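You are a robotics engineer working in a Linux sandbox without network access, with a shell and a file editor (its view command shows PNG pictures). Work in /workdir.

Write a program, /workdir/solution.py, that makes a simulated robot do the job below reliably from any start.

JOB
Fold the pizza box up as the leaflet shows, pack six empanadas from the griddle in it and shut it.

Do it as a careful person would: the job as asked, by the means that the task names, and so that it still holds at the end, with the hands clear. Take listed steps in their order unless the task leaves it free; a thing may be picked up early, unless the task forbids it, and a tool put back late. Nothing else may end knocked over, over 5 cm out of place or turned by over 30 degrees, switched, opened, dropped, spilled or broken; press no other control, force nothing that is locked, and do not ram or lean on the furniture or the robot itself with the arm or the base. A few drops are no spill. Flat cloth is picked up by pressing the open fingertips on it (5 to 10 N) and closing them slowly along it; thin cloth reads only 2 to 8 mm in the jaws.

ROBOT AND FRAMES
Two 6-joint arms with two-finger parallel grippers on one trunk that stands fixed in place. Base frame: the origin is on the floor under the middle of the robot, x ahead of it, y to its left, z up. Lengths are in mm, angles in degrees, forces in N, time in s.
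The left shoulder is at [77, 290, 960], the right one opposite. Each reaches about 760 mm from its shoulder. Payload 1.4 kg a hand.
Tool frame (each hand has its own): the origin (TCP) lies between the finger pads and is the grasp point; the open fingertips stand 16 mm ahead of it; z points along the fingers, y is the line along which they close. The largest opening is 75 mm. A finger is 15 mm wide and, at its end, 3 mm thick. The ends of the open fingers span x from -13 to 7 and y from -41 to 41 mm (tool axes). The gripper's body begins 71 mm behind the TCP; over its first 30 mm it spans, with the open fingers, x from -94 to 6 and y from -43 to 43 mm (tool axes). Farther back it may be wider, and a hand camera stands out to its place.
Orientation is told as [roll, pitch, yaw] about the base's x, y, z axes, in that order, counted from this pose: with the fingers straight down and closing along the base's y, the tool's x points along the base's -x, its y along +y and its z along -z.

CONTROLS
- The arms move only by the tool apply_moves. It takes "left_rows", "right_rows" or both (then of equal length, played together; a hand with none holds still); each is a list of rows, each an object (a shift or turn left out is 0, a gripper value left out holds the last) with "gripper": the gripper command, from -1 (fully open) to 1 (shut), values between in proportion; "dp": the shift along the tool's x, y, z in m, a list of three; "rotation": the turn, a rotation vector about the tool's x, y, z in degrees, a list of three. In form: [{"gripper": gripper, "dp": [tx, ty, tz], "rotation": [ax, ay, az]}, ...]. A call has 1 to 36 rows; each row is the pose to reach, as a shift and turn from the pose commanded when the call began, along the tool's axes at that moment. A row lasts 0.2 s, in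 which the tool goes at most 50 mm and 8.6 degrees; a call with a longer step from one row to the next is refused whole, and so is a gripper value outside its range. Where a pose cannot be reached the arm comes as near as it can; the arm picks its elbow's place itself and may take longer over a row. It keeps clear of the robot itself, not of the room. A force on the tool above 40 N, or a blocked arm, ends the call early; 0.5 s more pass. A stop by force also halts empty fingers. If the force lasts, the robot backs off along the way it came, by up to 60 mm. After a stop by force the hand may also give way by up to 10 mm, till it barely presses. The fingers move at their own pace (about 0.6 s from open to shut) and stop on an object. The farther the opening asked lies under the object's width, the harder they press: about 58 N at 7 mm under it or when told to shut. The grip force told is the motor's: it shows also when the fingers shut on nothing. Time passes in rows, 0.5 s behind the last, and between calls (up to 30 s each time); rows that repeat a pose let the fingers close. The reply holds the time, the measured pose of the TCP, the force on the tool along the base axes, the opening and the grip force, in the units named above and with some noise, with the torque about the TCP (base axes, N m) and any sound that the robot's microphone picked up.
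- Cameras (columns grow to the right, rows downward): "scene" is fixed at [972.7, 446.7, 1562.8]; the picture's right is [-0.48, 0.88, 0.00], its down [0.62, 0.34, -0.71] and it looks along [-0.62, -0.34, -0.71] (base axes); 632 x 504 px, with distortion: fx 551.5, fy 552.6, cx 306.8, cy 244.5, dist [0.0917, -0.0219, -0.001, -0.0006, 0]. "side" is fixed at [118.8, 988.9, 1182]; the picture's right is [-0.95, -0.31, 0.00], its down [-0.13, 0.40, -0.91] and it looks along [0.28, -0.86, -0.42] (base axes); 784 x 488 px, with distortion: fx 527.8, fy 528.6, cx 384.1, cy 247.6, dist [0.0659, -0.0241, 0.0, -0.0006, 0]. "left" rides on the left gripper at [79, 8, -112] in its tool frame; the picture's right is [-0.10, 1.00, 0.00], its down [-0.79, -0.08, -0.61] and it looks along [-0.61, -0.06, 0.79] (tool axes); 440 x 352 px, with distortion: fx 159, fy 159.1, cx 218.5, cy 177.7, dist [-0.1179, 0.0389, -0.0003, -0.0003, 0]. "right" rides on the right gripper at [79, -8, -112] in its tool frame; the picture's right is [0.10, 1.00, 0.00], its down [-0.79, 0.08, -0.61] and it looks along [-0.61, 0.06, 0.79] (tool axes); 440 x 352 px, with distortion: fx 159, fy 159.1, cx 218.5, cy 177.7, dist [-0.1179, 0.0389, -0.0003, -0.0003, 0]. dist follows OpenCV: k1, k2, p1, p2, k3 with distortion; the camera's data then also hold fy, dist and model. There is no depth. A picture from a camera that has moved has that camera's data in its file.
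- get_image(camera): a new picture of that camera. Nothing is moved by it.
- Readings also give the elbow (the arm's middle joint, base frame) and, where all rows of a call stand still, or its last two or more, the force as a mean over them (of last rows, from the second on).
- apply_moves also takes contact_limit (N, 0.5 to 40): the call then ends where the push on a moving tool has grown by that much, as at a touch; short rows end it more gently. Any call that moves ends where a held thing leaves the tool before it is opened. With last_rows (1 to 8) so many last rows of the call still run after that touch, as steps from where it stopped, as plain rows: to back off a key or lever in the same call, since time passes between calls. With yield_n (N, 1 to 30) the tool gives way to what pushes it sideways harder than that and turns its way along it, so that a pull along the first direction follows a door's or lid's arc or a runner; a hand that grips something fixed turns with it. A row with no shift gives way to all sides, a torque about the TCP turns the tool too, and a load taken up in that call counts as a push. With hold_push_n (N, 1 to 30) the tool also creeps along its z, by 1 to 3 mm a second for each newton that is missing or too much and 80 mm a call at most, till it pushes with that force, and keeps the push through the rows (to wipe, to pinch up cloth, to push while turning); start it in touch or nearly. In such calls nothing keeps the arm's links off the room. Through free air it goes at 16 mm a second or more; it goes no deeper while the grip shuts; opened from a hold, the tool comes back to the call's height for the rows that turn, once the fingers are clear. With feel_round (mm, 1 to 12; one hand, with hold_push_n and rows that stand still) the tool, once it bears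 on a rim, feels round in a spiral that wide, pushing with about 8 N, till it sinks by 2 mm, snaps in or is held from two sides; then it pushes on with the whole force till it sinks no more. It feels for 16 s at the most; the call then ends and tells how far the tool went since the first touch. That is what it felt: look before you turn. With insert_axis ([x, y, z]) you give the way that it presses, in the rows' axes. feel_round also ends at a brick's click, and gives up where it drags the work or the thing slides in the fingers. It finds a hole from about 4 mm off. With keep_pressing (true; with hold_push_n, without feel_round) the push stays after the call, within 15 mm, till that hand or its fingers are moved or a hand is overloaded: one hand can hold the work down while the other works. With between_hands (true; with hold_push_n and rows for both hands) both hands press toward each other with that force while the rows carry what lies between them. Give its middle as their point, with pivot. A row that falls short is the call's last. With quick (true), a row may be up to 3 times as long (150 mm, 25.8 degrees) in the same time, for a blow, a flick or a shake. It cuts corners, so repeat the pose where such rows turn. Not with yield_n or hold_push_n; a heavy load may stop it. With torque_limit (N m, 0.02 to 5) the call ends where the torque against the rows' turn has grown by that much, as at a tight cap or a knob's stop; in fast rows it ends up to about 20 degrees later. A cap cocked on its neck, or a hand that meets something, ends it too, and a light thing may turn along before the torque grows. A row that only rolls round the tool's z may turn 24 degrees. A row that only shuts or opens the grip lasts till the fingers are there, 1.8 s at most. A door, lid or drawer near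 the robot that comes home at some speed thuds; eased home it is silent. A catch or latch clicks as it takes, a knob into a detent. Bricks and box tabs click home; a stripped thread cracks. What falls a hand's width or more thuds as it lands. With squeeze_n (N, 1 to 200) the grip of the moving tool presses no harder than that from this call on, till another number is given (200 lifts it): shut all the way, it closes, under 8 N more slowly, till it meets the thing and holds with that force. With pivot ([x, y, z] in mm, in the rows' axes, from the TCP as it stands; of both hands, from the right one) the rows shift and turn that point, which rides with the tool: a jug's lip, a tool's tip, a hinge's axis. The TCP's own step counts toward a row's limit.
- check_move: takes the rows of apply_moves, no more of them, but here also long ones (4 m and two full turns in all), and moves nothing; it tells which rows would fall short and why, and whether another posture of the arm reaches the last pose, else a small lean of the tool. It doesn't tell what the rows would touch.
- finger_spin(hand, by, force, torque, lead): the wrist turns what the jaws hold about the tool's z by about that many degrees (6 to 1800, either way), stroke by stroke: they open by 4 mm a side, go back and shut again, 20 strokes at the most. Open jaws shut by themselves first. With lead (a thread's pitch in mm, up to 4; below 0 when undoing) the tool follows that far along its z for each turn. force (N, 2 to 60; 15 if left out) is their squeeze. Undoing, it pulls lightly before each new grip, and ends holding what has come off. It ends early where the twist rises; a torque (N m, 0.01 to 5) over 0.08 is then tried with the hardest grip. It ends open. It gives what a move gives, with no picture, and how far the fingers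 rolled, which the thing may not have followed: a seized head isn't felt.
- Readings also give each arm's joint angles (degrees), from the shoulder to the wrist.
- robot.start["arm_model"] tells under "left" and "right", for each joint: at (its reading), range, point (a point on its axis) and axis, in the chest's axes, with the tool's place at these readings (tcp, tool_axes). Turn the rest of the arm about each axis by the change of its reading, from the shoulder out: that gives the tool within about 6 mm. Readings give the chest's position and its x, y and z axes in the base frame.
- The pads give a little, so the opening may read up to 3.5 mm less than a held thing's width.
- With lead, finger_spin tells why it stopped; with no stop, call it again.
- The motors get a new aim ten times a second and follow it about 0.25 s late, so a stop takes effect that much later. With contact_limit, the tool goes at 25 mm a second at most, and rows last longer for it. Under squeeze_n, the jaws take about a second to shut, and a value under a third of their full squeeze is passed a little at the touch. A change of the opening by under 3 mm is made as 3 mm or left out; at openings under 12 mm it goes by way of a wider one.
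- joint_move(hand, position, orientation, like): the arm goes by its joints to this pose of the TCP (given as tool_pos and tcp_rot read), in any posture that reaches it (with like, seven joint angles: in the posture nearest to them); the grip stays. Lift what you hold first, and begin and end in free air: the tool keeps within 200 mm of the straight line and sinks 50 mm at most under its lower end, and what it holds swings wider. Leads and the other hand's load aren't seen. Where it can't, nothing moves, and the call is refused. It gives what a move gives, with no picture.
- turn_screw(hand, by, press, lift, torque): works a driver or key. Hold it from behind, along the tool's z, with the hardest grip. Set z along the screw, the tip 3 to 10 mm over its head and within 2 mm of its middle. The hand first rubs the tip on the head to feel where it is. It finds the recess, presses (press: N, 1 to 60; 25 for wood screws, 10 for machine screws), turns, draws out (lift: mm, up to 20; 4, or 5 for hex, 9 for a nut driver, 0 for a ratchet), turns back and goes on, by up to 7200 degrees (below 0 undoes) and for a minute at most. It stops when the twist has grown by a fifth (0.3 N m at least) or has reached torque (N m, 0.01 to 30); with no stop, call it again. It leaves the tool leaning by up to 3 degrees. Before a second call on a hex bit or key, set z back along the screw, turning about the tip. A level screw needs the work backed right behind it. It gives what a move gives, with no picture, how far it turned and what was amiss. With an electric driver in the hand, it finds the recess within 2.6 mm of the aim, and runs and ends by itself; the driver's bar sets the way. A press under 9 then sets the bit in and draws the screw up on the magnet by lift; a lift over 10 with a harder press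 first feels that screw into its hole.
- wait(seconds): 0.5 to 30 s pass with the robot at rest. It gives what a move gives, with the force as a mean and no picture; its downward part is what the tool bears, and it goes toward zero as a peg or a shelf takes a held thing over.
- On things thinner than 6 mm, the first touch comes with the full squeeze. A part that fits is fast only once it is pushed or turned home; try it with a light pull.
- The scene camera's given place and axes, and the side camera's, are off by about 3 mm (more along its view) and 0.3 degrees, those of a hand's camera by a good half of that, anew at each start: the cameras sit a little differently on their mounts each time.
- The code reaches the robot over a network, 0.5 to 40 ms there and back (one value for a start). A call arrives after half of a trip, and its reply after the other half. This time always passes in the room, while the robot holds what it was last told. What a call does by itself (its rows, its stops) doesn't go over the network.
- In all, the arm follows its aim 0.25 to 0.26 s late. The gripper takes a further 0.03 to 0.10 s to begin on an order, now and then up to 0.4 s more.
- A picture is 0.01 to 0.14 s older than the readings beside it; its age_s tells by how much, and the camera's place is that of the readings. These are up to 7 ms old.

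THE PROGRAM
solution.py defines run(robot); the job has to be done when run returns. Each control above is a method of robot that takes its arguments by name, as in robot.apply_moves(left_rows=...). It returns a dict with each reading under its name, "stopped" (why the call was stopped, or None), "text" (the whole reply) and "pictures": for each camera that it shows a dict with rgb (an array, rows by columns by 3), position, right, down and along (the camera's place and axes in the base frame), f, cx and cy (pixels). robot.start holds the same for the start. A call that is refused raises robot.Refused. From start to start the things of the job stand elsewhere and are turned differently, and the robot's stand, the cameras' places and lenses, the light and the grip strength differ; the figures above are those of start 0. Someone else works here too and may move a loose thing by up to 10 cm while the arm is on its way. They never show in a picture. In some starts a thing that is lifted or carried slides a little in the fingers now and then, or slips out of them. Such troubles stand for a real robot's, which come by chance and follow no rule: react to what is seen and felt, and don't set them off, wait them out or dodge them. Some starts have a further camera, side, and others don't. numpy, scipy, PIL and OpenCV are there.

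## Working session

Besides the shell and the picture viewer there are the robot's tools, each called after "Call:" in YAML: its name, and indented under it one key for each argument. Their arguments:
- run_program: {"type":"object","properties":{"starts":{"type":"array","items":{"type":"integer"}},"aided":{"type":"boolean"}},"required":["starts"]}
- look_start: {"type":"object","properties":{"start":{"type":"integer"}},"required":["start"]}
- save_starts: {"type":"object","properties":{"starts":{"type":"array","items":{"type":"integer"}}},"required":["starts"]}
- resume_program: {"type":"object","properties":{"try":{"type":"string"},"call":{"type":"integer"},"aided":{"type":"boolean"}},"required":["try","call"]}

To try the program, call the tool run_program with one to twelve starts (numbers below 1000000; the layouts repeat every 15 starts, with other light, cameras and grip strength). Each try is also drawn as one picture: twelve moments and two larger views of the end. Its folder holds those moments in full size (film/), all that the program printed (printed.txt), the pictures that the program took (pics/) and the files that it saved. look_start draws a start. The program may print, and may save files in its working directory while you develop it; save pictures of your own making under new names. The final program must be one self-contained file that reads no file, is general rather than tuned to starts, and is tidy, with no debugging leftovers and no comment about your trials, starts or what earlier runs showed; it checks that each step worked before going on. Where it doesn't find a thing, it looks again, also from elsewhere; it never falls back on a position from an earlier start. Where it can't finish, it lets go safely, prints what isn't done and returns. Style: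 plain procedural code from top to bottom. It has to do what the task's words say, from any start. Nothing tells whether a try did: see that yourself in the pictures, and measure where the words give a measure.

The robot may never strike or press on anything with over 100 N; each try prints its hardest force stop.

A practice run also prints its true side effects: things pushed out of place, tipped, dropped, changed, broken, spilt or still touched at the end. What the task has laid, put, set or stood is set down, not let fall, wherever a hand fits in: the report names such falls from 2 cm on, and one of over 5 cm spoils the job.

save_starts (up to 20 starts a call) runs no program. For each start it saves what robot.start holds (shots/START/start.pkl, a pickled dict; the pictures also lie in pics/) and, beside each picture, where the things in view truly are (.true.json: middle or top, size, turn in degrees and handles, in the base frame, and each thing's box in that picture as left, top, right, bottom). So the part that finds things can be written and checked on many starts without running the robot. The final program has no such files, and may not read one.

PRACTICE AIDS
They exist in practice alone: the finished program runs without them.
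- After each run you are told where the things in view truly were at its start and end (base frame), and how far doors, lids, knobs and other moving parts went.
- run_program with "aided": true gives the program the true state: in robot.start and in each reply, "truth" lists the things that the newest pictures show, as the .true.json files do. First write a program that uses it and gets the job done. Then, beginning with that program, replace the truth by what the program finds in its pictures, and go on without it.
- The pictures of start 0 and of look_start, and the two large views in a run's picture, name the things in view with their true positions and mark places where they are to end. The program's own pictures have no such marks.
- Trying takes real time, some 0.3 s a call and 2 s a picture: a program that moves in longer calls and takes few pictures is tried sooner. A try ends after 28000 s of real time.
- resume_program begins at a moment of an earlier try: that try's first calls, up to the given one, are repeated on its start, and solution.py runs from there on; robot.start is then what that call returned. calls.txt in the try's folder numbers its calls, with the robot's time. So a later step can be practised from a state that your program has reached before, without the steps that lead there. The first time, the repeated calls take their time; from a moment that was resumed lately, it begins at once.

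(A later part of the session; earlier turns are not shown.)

View /workdir/runs/104_start8/film.png

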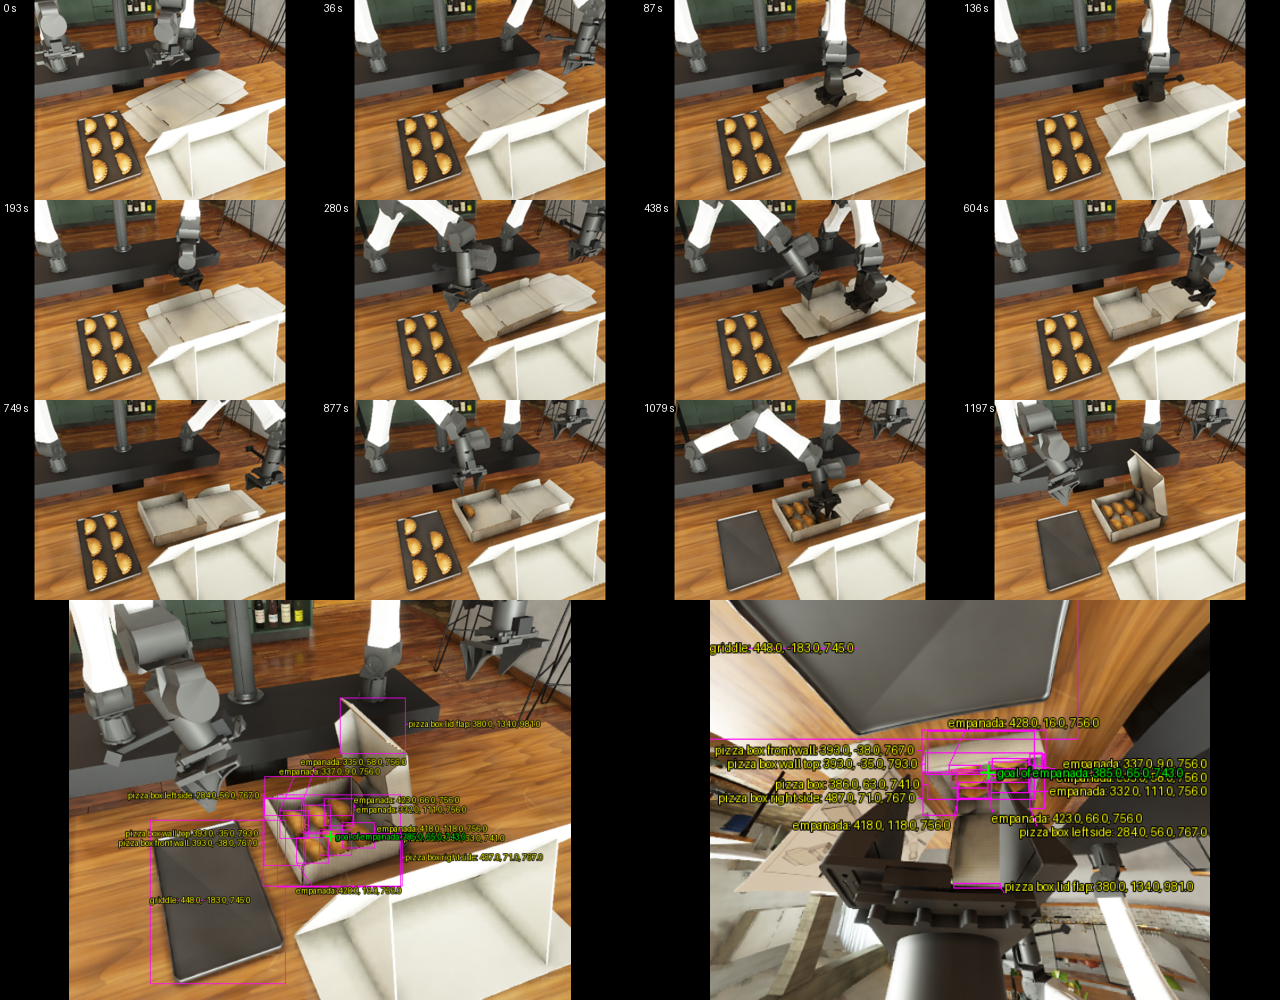

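```bash
cd /workdir; ls; wc -l src/*.py
```

```text
__pycache__
build
dev
dry
ed.py
lg
main.py
pics
runs
shots
sm
solution.py
src
start0
  200 src/a_model.py
  333 src/b_sight.py
  141 src/c_motion.py
  140 src/d_survey.py
  250 src/e_flaps.py
  203 src/f_front.py
   10 src/g_wings.py
  177 src/h_pack.py
  120 src/i_lid.py
    6 src/z_run.py
 1580 total
```

```bash
cd /workdir; cat src/a_model.py src/b_sight.py
```

```text
"""Fold a flat pizza box, pack six empanadas from the griddle in it and shut it.

Lengths are in mm, angles in degrees, forces in N. The box frame has its origin on the table under
the middle of the box's base, u toward its right side, v toward its lid and z up.
"""
import re

import cv2
import numpy as np
from scipy.spatial.transform import Rotation

S = {}  # the robot, its last reply, the hands' aims and all that has been estimated


class Trouble(Exception):
    """A move or a step did not go as planned."""


# ---------------------------------------------------------------- geometry

UP = np.array([0., 0., 1.])
DOWN = -UP
FINGERS_DOWN = np.diag([-1., 1., -1.])


def sin(a):
    return np.sin(np.radians(a))


def cos(a):
    return np.cos(np.radians(a))


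def atan(y, x):
    return np.degrees(np.arctan2(y, x))


def vec(*a):
    return np.array(a, float)


def unit(a):
    return a / np.maximum(np.linalg.norm(a, axis=-1, keepdims=True), 1e-9)


def rx(a):
    return np.array([[1, 0, 0], [0, cos(a), -sin(a)], [0, sin(a), cos(a)]])


def ry(a):
    return np.array([[cos(a), 0, sin(a)], [0, 1, 0], [-sin(a), 0, cos(a)]])


def rz(a):
    return np.array([[cos(a), -sin(a), 0], [sin(a), cos(a), 0], [0, 0, 1]])


def turned(rotvec):
    return Rotation.from_rotvec(rotvec, degrees=True).as_matrix()


def turn_of(R):
    return Rotation.from_matrix(R).as_rotvec(degrees=True)


def ori(heading=0, roll=0, pitch=0):
    """Tool axes: fingers down, pitched in the pads' plane, rolled across it, then headed."""
    return rz(heading) @ rx(roll) @ ry(pitch) @ FINGERS_DOWN


# ---------------------------------------------------------------- the arms

HANDS = ('left', 'right')
SIGN = {'left': -1, 'right': 1}
SHOULDER = {'left': vec(60, 300, 960), 'right': vec(60, -300, 960)}
UPPER_ARM, FOREARM, WRIST_TO_TCP = 264, 252.2, vec(44, 0, 166.3)
LOW, HIGH = vec(-148, -88, 25, -88, 2, -118), vec(173, 118, 175, 88, 178, 118)
SPRING = np.radians(vec(80, 80, 80, 10, 10, 10))  # N m a degree
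MOST_LAG = 11  # a joint that lags much more counts as blocked
TIP = 16       # from the TCP to the fingertips


def links(hand, q):
    """The TCP, the tool's axes, and a point and the axis of each joint."""
    m = SIGN[hand]
    A = rz(m * q[0])
    shoulder = SHOULDER[hand] + 20 * A[:, 0]
    elbow = shoulder + UPPER_ARM * (A @ ry(q[1]))[:, 2]
    wrist = elbow + FOREARM * (A @ ry(q[1] + q[2] - 13.75))[:, 2]
    B = A @ ry(q[1] + q[2] + q[3])
    knuckle = wrist + 74 * B[:, 2]
    R = B @ rx(m * (q[4] - 90)) @ rz(m * q[5])
    points = np.array([SHOULDER[hand], shoulder, elbow, wrist, knuckle, knuckle])
    axes = np.array([m * UP, A[:, 1], A[:, 1], A[:, 1], m * B[:, 0], m * R[:, 2]])
    return knuckle + R @ WRIST_TO_TCP, R, points, axes


def forward(hand, q):
    return links(hand, q)[:2]


def inverse(hand, p, R):
    m = SIGN[hand]
    d = p - R @ WRIST_TO_TCP - SHOULDER[hand]
    azimuth = atan(d[1], d[0])
    L = rz(-azimuth) @ R
    side = -np.degrees(np.arcsin(np.clip(L[1, 2], -1, 1)))
    dip = atan(L[0, 2], L[2, 2]) % 360
    rest = (ry(dip) @ rx(side)).T @ L
    r, z = np.hypot(d[0], d[1]) - 20 - 74 * sin(dip), d[2] - 74 * cos(dip)
    bend = (r * r + z * z - UPPER_ARM ** 2 - FOREARM ** 2) / (2 * UPPER_ARM * FOREARM)
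    bend = np.degrees(np.arccos(np.clip(bend, -1, 1)))
    lift = atan(r, z) - atan(FOREARM * sin(bend), UPPER_ARM + FOREARM * cos(bend))
    return vec(m * azimuth, lift, bend + 13.75, dip - lift - bend - 13.75, 90 + m * side,
               m * atan(rest[1, 0], rest[0, 0]))


def room(q):
    """Degrees left to the nearest joint limit."""
    return min((q - LOW).min(), (HIGH - q).min())


def lag_for(hand, q, force, torque):
    """How far the soft joints must be driven past q to bear on something like this."""
    p, _, points, axes = links(hand, q)
    return (np.cross(axes, (p - points) / 1000) @ force + axes @ torque) / SPRING


# ---------------------------------------------------------------- the box

def rectangle(u0, u1, v0, v1):
    return [(u0, v0), (u1, v0), (u1, v1), (u0, v1)]


def mirrored(outline, su, sv=1):
    return [(su * u, sv * v) for u, v in outline]


HALF, WALL, LID_LENGTH, CARD = 101.5, 52.5, 192, 3
EAR = [(104.5, 98.2), (151.5, 98.2), (151.5, 138), (141.5, 158.5), (104.5, 158.5)]
WING = [(97.1, 157), (113.6, 166.6), (125, 178), (133, 190), (141, 207), (141, 324), (97.1, 342)]
SIDE = rectangle(HALF, 153.3, -98.2, 98.2)
PANELS = {  # parent, a point and the axis of the crease, outline in the flat blank
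    'base': (None, (0, 0), (1, 0), rectangle(-HALF, HALF, -HALF, HALF)),
    'left side': ('base', (-HALF, 0), (0, 1), mirrored(SIDE, -1)),
    'right side': ('base', (HALF, 0), (0, -1), SIDE),
    'left front ear': ('left side', (-128, -98.2), (-1, 0), mirrored(EAR, -1, -1)),
    'right front ear': ('right side', (128, -98.2), (-1, 0), mirrored(EAR, 1, -1)),
    'left back ear': ('left side', (-128, 98.2), (1, 0), mirrored(EAR, -1)),
    'right back ear': ('right side', (128, 98.2), (1, 0), EAR),
    'front wall': ('base', (0, -HALF), (-1, 0), rectangle(-102.7, 102.7, -152.7, -HALF)),
    'wall top': ('front wall', (0, -152.7), (-1, 0), rectangle(-99.5, 99.5, -159.3, -152.7)),
    'inner wall': ('wall top', (0, -159.3), (-1, 0),
                   [(-96.5, -209.5), (96.5, -209.5), (99, -159.3), (-99, -159.3)]),
    'back wall': ('base', (0, HALF), (1, 0), rectangle(-HALF, HALF, HALF, 154)),
    'lid': ('back wall', (0, 154), (1, 0), rectangle(-97.1, 97.1, 154, 346)),
    'left lid wing': ('lid', (-97.1, 250), (0, 1), mirrored(WING, -1)),
    'right lid wing': ('lid', (97.1, 250), (0, -1), WING),
    'lid flap': ('lid', (0, 346), (1, 0), [(-93, 346), (93, 346), (81, 390.3), (-81, 390.3)]),
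}
NAMES = list(PANELS)
CREASES = NAMES[1:]


def carried_by(name):
    """This panel and all that hang on it."""
    return [name] + [n for child in CREASES if PANELS[child][0] == name for n in carried_by(child)]


def crease_along(name, a, b):
    """The crease of this panel, or of a child of it, on which the line a-b lies."""
    for crease in CREASES:
        parent, point, axis, _ = PANELS[crease]
        normal = vec(-axis[1], axis[0])
        if name in (crease, parent) and max(abs((a - point) @ normal), abs((b - point) @ normal)) < .5:
            return crease
    return None


def slab_and_rim(name):
    """A panel's bounding planes, which of them are white, and points on the rims of its faces."""
    corners = np.array(PANELS[name][3], float)
    planes, white, rim = [[0, 0, 1, CARD / 2], [0, 0, -1, CARD / 2]], [True, True], []
    for a, b in zip(corners, np.roll(corners, -1, 0)):
        length, t = np.linalg.norm(b - a), unit(b - a)
        n = vec(t[1], -t[0]) * np.sign(vec(t[1], -t[0]) @ (a - corners.mean(0)))
        crease = crease_along(name, a, b)
        planes.append([*n, 0, n @ a])
        white.append(crease is not None)
        for s in np.linspace(4, length - 4, int(length / 6.5)) if length > 12 else ():
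            p = a + s * t
            if not (p[1] < -209 and 36 < abs(p[0]) < 76):  # the tabs stand out here
                rim += [[*p, z, *t, 0, NAMES.index(name), NAMES.index(crease or 'base')]
                        for z in (CARD / 2, -CARD / 2)]
    return np.array(planes), np.array(white), np.array(rim)


SLABS = {name: slab_and_rim(name) for name in NAMES}
RIM = np.vstack([SLABS[name][2] for name in NAMES])


# ---------------------------------------------------------------- what is estimated
# One Kalman filter holds the box's pose, its creases' angles, the arms' errors and the errors of
# the cameras' mounts. Every picture of the box improves all of them.

def layout():
    """Each part's slice of the state, and the spread of all before anything is seen."""
    arm = [2] * 6 + [.1, .1, .8, .8] + [4] * 3 + [.5] * 3 + [1.3] * 3 + [.2] * 3
    parts = {'box': [8, 8, 8, 1.5], 'creases': [.2] * len(CREASES), 'left': arm, 'right': arm,
             'scene': [3] * 3 + [.3] * 3, 'side': [3] * 3 + [.3] * 3,
             'shake': [.6] * 3 + [.15] * 3 + [.3]}
    ends = np.cumsum([len(part) for part in parts.values()])
    slices = {name: slice(end - len(parts[name]), end) for name, end in zip(parts, ends)}
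    return slices, np.concatenate(list(parts.values()))


PART, SPREAD = layout()
CREASE = {name: PART['creases'].start + i for i, name in enumerate(CREASES)}
ROUGH_TABLE = 740


def angle(name):
    return S['x'][CREASE[name]]


def box_frame(x=None):
    x = S['x'] if x is None else x
    return x[:3], rz(x[3])


def to_box(p):
    c, R = box_frame()
    return (p - c) @ R


def believe(index, value, spread):
    """Forget what was known of these entries of the state and start from this."""
    index = np.arange(len(SPREAD))[index]
    S['x'][index] = value
    S['cov'][index, :] = S['cov'][:, index] = 0
    S['cov'][index, index] = np.square(spread)


def true_pose(hand, p, R, x=None):
    """Where the tool is when it reads p, R: from the joints' offsets, their sag and the arm's seat."""
    e = (S['x'] if x is None else x)[PART[hand]]
    q = inverse(hand, p, R)
    _, _, points, axes = links(hand, q)
    middles = np.vstack([(points[1:4] + points[2:5]) / 2, points[4] + 70 * R[:, 2]])
    weights = np.outer(vec(1.3, 1, .8, .9) * 9.81e-3, DOWN)
    loads = [np.cross(middles[k:] - points[k + 1], weights[k:]).sum(0) @ axes[k + 1] for k in range(4)]
    p, R = forward(hand, q + e[:6] + np.r_[0, loads * e[6:10], 0])
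    seat = turned(e[13:16])
    return seat @ (p - SHOULDER[hand]) + SHOULDER[hand] + e[10:13], seat @ R


def reading_for(hand, p, R):
    """What the tool must read to be truly at p, R."""
    a, A = p, R
    for _ in range(3):
        b, B = true_pose(hand, a, A)
        a, A = a + p - b, R @ B.T @ A
    return a, A


def read_pose(hand):
    reply = S['reply']
    R = Rotation.from_euler('xyz', reply[hand + '_tcp_rot'], degrees=True).as_matrix() @ FINGERS_DOWN
    return np.array(reply[hand + '_tool_pos'], float), R


def opening(hand):
    return S['reply'][hand + '_gripper_width']


def tip_of(hand, finger=0):
    """A fingertip (1 or -1), or the middle between both, in the box frame."""
    p, R = true_pose(hand, *read_pose(hand))
    return to_box(p + R @ [0, finger * opening(hand) / 2, TIP])


def panel_frames(x):
    """For each panel, the turn and shift that take it from the flat blank to where it is."""
    c, R = box_frame(x)
    frames = {'base': (R, c + UP * CARD / 2)}
    for name in CREASES:
        parent, point, axis, _ = PANELS[name]
        fold, p = turned(vec(*axis, 0) * x[CREASE[name]]), vec(*point, 0)
        R, t = frames[parent]
        frames[name] = (R @ fold, t + R @ (p - fold @ p))
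    return frames


# ---------------------------------------------------------------- pictures

def shot_of(name, picture):
    """A picture, with how white and how brown its pixels are and where the own hand hides the view."""
    rgb = picture['rgb'].astype(np.float32)
    shot = dict(name=name, picture=picture, rgb=rgb, white=rgb[..., 2] - .4 * rgb[..., 0],
                brown=1 - (rgb[..., 2] + 8) / (rgb[..., 0] + 8), clear=np.ones(rgb.shape[:2], np.float32))
    u, _, vt = np.linalg.svd(np.c_[picture['right'], picture['down'], picture['along']])
    shot['told'] = (np.array(picture['position'], float), u @ vt)
    if name in HANDS:
        p, R = shot['tool'] = read_pose(name)
        w = opening(name) / 2
        outline = [(x, s * y, z) for s in (-1, 1) for x, y, z in
                   ((10, w + 7, 20), (-10, w + 7, 20), (10, w + 32, -55), (10, 50, -60), (10, 60, -100), (0, 45, -140))]
        pixels, _ = project(shot, shot['told'], p + np.array(outline) @ R.T)
        cv2.fillConvexPoly(shot['clear'], cv2.convexHull(np.clip(pixels, -999, 999).astype(np.int32)), 0)
    shot['clear'][:3] = shot['clear'][-3:] = shot['clear'][:, :3] = shot['clear'][:, -3:] = 0
    return shot


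def snap(name):
    return shot_of(name, S['robot'].get_image(camera=name)['pictures'][name])


def camera_of(shot, x):
    """The camera's true place and axes."""
    name, (c, A) = shot['name'], shot['told']
    e = x[PART[name]][-6:]
    if name in HANDS:
        (p0, R0), (p, R) = shot['tool'], true_pose(name, *shot['tool'], x)
        c, A = p + R @ (R0.T @ (c - p0) + e[:3]), R @ turned(e[3:]) @ R0.T @ A
    else:
        c, A = c + e[:3], turned(e[3:]) @ A
    shake = x[PART['shake']]
    return c + shake[:3], turned(shake[3:6]) @ A


def project(shot, camera, points):
    """Pixels of these points, and which of them lie before the lens."""
    picture = shot['picture']
    d = (points - camera[0]) @ camera[1]
    depth = np.maximum(d[..., 2], 1)
    x, y = d[..., 0] / depth, d[..., 1] / depth
    ahead = x * x + y * y < 4.8
    r2 = np.minimum(x * x + y * y, 4.8)
    k1, k2, p1, p2, k3 = picture.get('dist', [0] * 5)
    k = 1 + r2 * (k1 + r2 * (k2 + r2 * k3))
    column = picture['f'] * (x * k + 2 * p1 * x * y + p2 * (r2 + 2 * x * x)) + picture['cx']
    row = picture.get('fy', picture['f']) * (y * k + p1 * (r2 + 2 * y * y) + 2 * p2 * x * y) + picture['cy']
    return np.stack([column, row], -1), ahead & (d[..., 2] > 1)


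def lookup(image, pixels):
    grid = np.clip(pixels, -9, 9999).astype(np.float32)
    if grid.size == 0:
        return np.zeros(grid.shape[:-1])
    if grid.ndim == 2:
        return cv2.remap(image, grid[None], None, cv2.INTER_LINEAR)[0]
    return cv2.remap(image, grid, None, cv2.INTER_LINEAR)


def cast(frames, eye, rays):
    """How far each ray gets, whether it ends on white card, and on which panel and plane."""
    reach, white, struck = np.full(len(rays), 1e9), np.zeros(len(rays), bool), np.full((len(rays), 2), -1)
    for index, name in enumerate(NAMES):
        (R, t), (planes, whites, _) = frames[name], SLABS[name]
        normals = planes[:, :3] @ R.T
        slope = rays @ normals.T
        way = (planes[:, 3] - normals @ (eye - t)) / np.where(abs(slope) < 1e-9, 1e-9, slope)
        entries = np.where(slope < 0, way, -1e9)
        plane, entry = entries.argmax(1), entries.max(1)
        hit = (entry < np.where(slope < 0, 1e9, way).min(1)) & (entry > 0) & (entry < reach)
        reach[hit], white[hit] = entry[hit], whites[plane[hit]]
        struck[hit, 0], struck[hit, 1] = index, plane[hit]
    return reach, white, struck


def outline_in(shot, x, panels, camera=None):
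    """Rim points where the picture should show white card beside a cut edge or the table."""
    camera, frames = camera or camera_of(shot, x), panel_frames(x)
    crease = RIM[:, 7].astype(int)
    bent = (crease == 0) | (x[PART['creases']][crease - 1] > 25)
    rim = RIM[bent & np.isin(RIM[:, 6], [NAMES.index(name) for name in panels])]
    panel = rim[:, 6].astype(int)
    R, t = (np.array([frames[name][k] for name in NAMES])[panel] for k in (0, 1))
    points, along = np.einsum('nij,nj->ni', R, rim[:, :3]) + t, np.einsum('nij,nj->ni', R, rim[:, 3:6])
    pixels, ahead = project(shot, camera, points)
    keep = ahead & (lookup(shot['clear'], pixels) > .9)
    rim, panel, points, along, pixels = rim[keep], panel[keep], points[keep], along[keep], pixels[keep]
    distance = np.linalg.norm(points - camera[0], axis=1)
    ray = unit(points - camera[0])
    across = unit(np.cross(along, ray))
    beside = across * .8 / shot['picture']['f']
    reach, white, struck = cast(frames, camera[0], np.vstack([ray, ray + beside, ray - beside]))
    n = len(points)
    plus, minus = white[n:2 * n], white[2 * n:]
    face = np.where(plus[:, None], struck[n:2 * n], struck[2 * n:])
    far_rim = (face[:, 0] == panel) & (face[:, 1] == (rim[:, 2] > 0))
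    keep = (reach[:n] > distance - 1.5) & (plus != minus) & ~far_rim & (abs((ray * along).sum(1)) < .96)
    across = np.where(plus[:, None], -across, across)
    tangent = unit(project(shot, camera, points + along)[0] - pixels)
    normal = np.c_[-tangent[:, 1], tangent[:, 0]]
    normal *= np.sign(((project(shot, camera, points + across)[0] - pixels) * normal).sum(1))[:, None]
    return dict(points=points[keep], along=along[keep], across=across[keep], pixels=pixels[keep],
                normal=normal[keep], panel=panel[keep])


def edges_near(shot, seen, span):
    """For each point: the offset of the best step from white to brown within span, and its height."""
    offsets = np.arange(-span - 3, span + 3.01, .5)
    grid = seen['pixels'][:, None] + seen['normal'][:, None] * offsets[:, None]
    white, brown, clear = (lookup(shot[key], grid) for key in ('white', 'brown', 'clear'))
    step = white[:, 4:-8] - white[:, 8:-4]
    browner = np.maximum(brown[:, 8:-4], brown[:, 11:-1]) - brown[:, 1:-11]
    score = np.where((browner > .07) & (clear[:, 6:-6] > .9), step, 0) * (1 - .4 * (offsets[6:-6] / span) ** 2)
    k = np.clip(score.argmax(1), 1, step.shape[1] - 2)
    rows = np.arange(len(k))
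    before, peak, after = step[rows, k - 1], step[rows, k], step[rows, k + 1]
    fine = np.clip(.5 * (before - after) / np.minimum(before - 2 * peak + after, -1e-6), -1, 1)
    found = (score[rows, k] > 0) & (peak >= before) & (peak >= after)
    return offsets[6:-6][k] + .5 * fine, np.where(found, peak, 0)


def sensitivity(shot, x, seen):
    """How far each point moves along its normal in the picture for each entry of the state."""
    camera, frames, points = camera_of(shot, x), panel_frames(x), seen['points']
    g = np.stack([((project(shot, camera, points + d)[0] - seen['pixels']) * seen['normal']).sum(1)
                  for d in np.eye(3) * .1], 1) / .1
    H = np.zeros((len(points), len(x)))
    H[:, :3], H[:, 3] = g, np.radians((g * np.cross(UP, points - x[:3])).sum(1))
    for name in CREASES:
        (R, t), (_, point, axis, _) = frames[name], PANELS[name]
        moved = np.isin(seen['panel'], [NAMES.index(n) for n in carried_by(name)])
        swing = np.cross(R @ vec(*axis, 0), points - t - R @ vec(*point, 0))
        H[:, CREASE[name]] = moved * np.radians((g * swing).sum(1))
    by_camera = -np.c_[g, np.radians(np.cross(points - camera[0], g))]
    for i in range(PART[shot['name']].start, PART[shot['name']].stop):
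        c, A = camera_of(shot, x + .01 * np.eye(len(x))[i])
        H[:, i] = by_camera @ np.r_[c - camera[0], turn_of(A @ camera[1].T)] / .01
    H[:, PART['shake']] = np.c_[by_camera, np.ones(len(points))]
    return H


def fit(shot, panels=NAMES):
    """Improve the state by one picture. Returns how many rim points were found, and of how many."""
    believe(PART['shake'], 0, SPREAD[PART['shake']])
    prior, information = S['x'].copy(), np.linalg.inv(S['cov'])
    x, cov, span = prior, S['cov'], None
    for settled in range(-6, 2):
        seen = outline_in(shot, x, panels)
        if len(seen['points']) < 8:
            return 0, 0
        H = sensitivity(shot, x, seen)
        if span is None:
            span = np.clip(2.5 * np.percentile(np.sqrt(((H @ cov) * H).sum(1)), 80), 3, 26).round()
        offset, height = edges_near(shot, seen, span)
        weight, change, scale = (height > 10) / .8 ** 2, np.zeros(len(x)), max(.6, span / 6)
        miss = offset + .3 - x[-1]
        for softer in (3, 2, 1, 1):
            W = weight / (1 + ((miss - H @ change) / (softer * scale)) ** 2) / max(1, scale) ** 2
            cov = np.linalg.inv(information + H.T @ (W[:, None] * H))
            change = cov @ (H.T @ (W * miss) - information @ (x - prior))
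        x = x + change
        found = (height > 10) & (abs(miss - H @ change) < 1.2)
        if span == 3 and abs(H @ change).max() < 1:
            break
        span = max(3, round(span * .6))
    hidden = ~found & (lookup(shot['rgb'][..., 0], seen['pixels'] - 3 * seen['normal']) < 55)
    found, of = int(found.sum()), int((~hidden).sum())
    if found >= .4 * of:
        S['x'], S['cov'] = x, cov
    believe(PART['shake'], 0, SPREAD[PART['shake']])
    return found, of


# ---------------------------------------------------------------- the table from above

CELL, MAP_CORNER, MAP_SIZE = 2.5, vec(40, -620), (380, 560)
GRID = np.stack(np.meshgrid(*(MAP_CORNER[k] + CELL * np.arange(MAP_SIZE[k]) for k in (0, 1)), indexing='ij'), -1)


def from_above(shot, key, height, grid=GRID):
    """A picture's layer laid on the level plane at this height over the table, and where it shows that."""
    points = np.dstack([grid, np.full(grid.shape[:2], S['x'][2] + height)])
    pixels, ahead = project(shot, camera_of(shot, S['x']), points)
    return lookup(shot[key], pixels), ahead & (lookup(shot['clear'], pixels) > .9)


def on_map(image, points):
    cells = np.rint((points[..., :2] - MAP_CORNER) / CELL).astype(int)
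    return image[np.clip(cells[..., 0], 0, MAP_SIZE[0] - 1), np.clip(cells[..., 1], 0, MAP_SIZE[1] - 1)]


def search_pose(shots, panels, reach, swing, step):
    """Try the box all over this range of places and turns, and believe the best."""
    x = S['x']
    line = np.arange(-reach, reach + .1, step)
    shifts = np.stack(np.meshgrid(line, line), -1).reshape(-1, 1, 2).astype(np.float32)
    turns = np.arange(-swing, swing + .1, step / 4)
    score = np.zeros((len(turns), len(shifts)))
    for shot in shots:
        white, shown = from_above(shot, 'white', CARD)
        white = cv2.GaussianBlur(np.clip(white, 0, 70), None, .5 * step / CELL)
        white[~shown] = np.nan
        eye = camera_of(shot, x)[0]
        seen = outline_in(shot, x, panels)
        level = np.flatnonzero(abs(seen['along'][:, 2]) < .3)
        level = level[::1 + len(level) // 110]
        if len(level) == 0:
            continue
        points, out = seen['points'][level], np.cross(UP, seen['along'][level])
        out *= np.sign(((project(shot, (eye, camera_of(shot, x)[1]), points + out)[0] - seen['pixels'][level])
                        * seen['normal'][level]).sum(1))[:, None]
        parallax = ((eye[2] - x[2] - CARD) / np.maximum(eye[2] - points[:, 2], 20))[:, None]
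        for i, turn in enumerate(turns):
            centred = (points - x[:3]) @ rz(turn).T + x[:3] - eye
            spots = eye[:2] + (centred[:, :2] + shifts) * parallax
            aside = step * (out @ rz(turn).T)[:, :2]
            drop = on_map(white, spots - aside) - on_map(white, spots + aside)
            score[i] += np.nansum(np.clip(drop, -20, 40) - 6, 1)
    score -= 40 * (np.linalg.norm(shifts[:, 0], axis=1) / reach + abs(turns)[:, None] / swing)
    i, k = np.unravel_index(score.argmax(), score.shape)
    believe([0, 1, 3], np.r_[x[:2] + shifts[k, 0], x[3] + turns[i]], [step * .6, step * .6, step / 6])


def search_crease(shots, name, low, high, panels):
    """Try a crease at every angle of this range, and believe the best."""
    x, cameras = S['x'].copy(), [camera_of(shot, S['x']) for shot in shots]
    angles, scores = np.arange(low, high + .1, 2.5), []
    for a in angles:
        x[CREASE[name]], score = a, 0
        for shot, camera in zip(shots, cameras):
            seen = outline_in(shot, x, panels, camera)
            if len(seen['points']):
                offset, height = edges_near(shot, seen, 3)
                score += (np.clip(height / 25, 0, 1) * np.exp(-(offset / 2) ** 2) - .3).sum()
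        scores.append(score)
    believe(CREASE[name], angles[np.argmax(scores)], 3)
    return max(scores)
```

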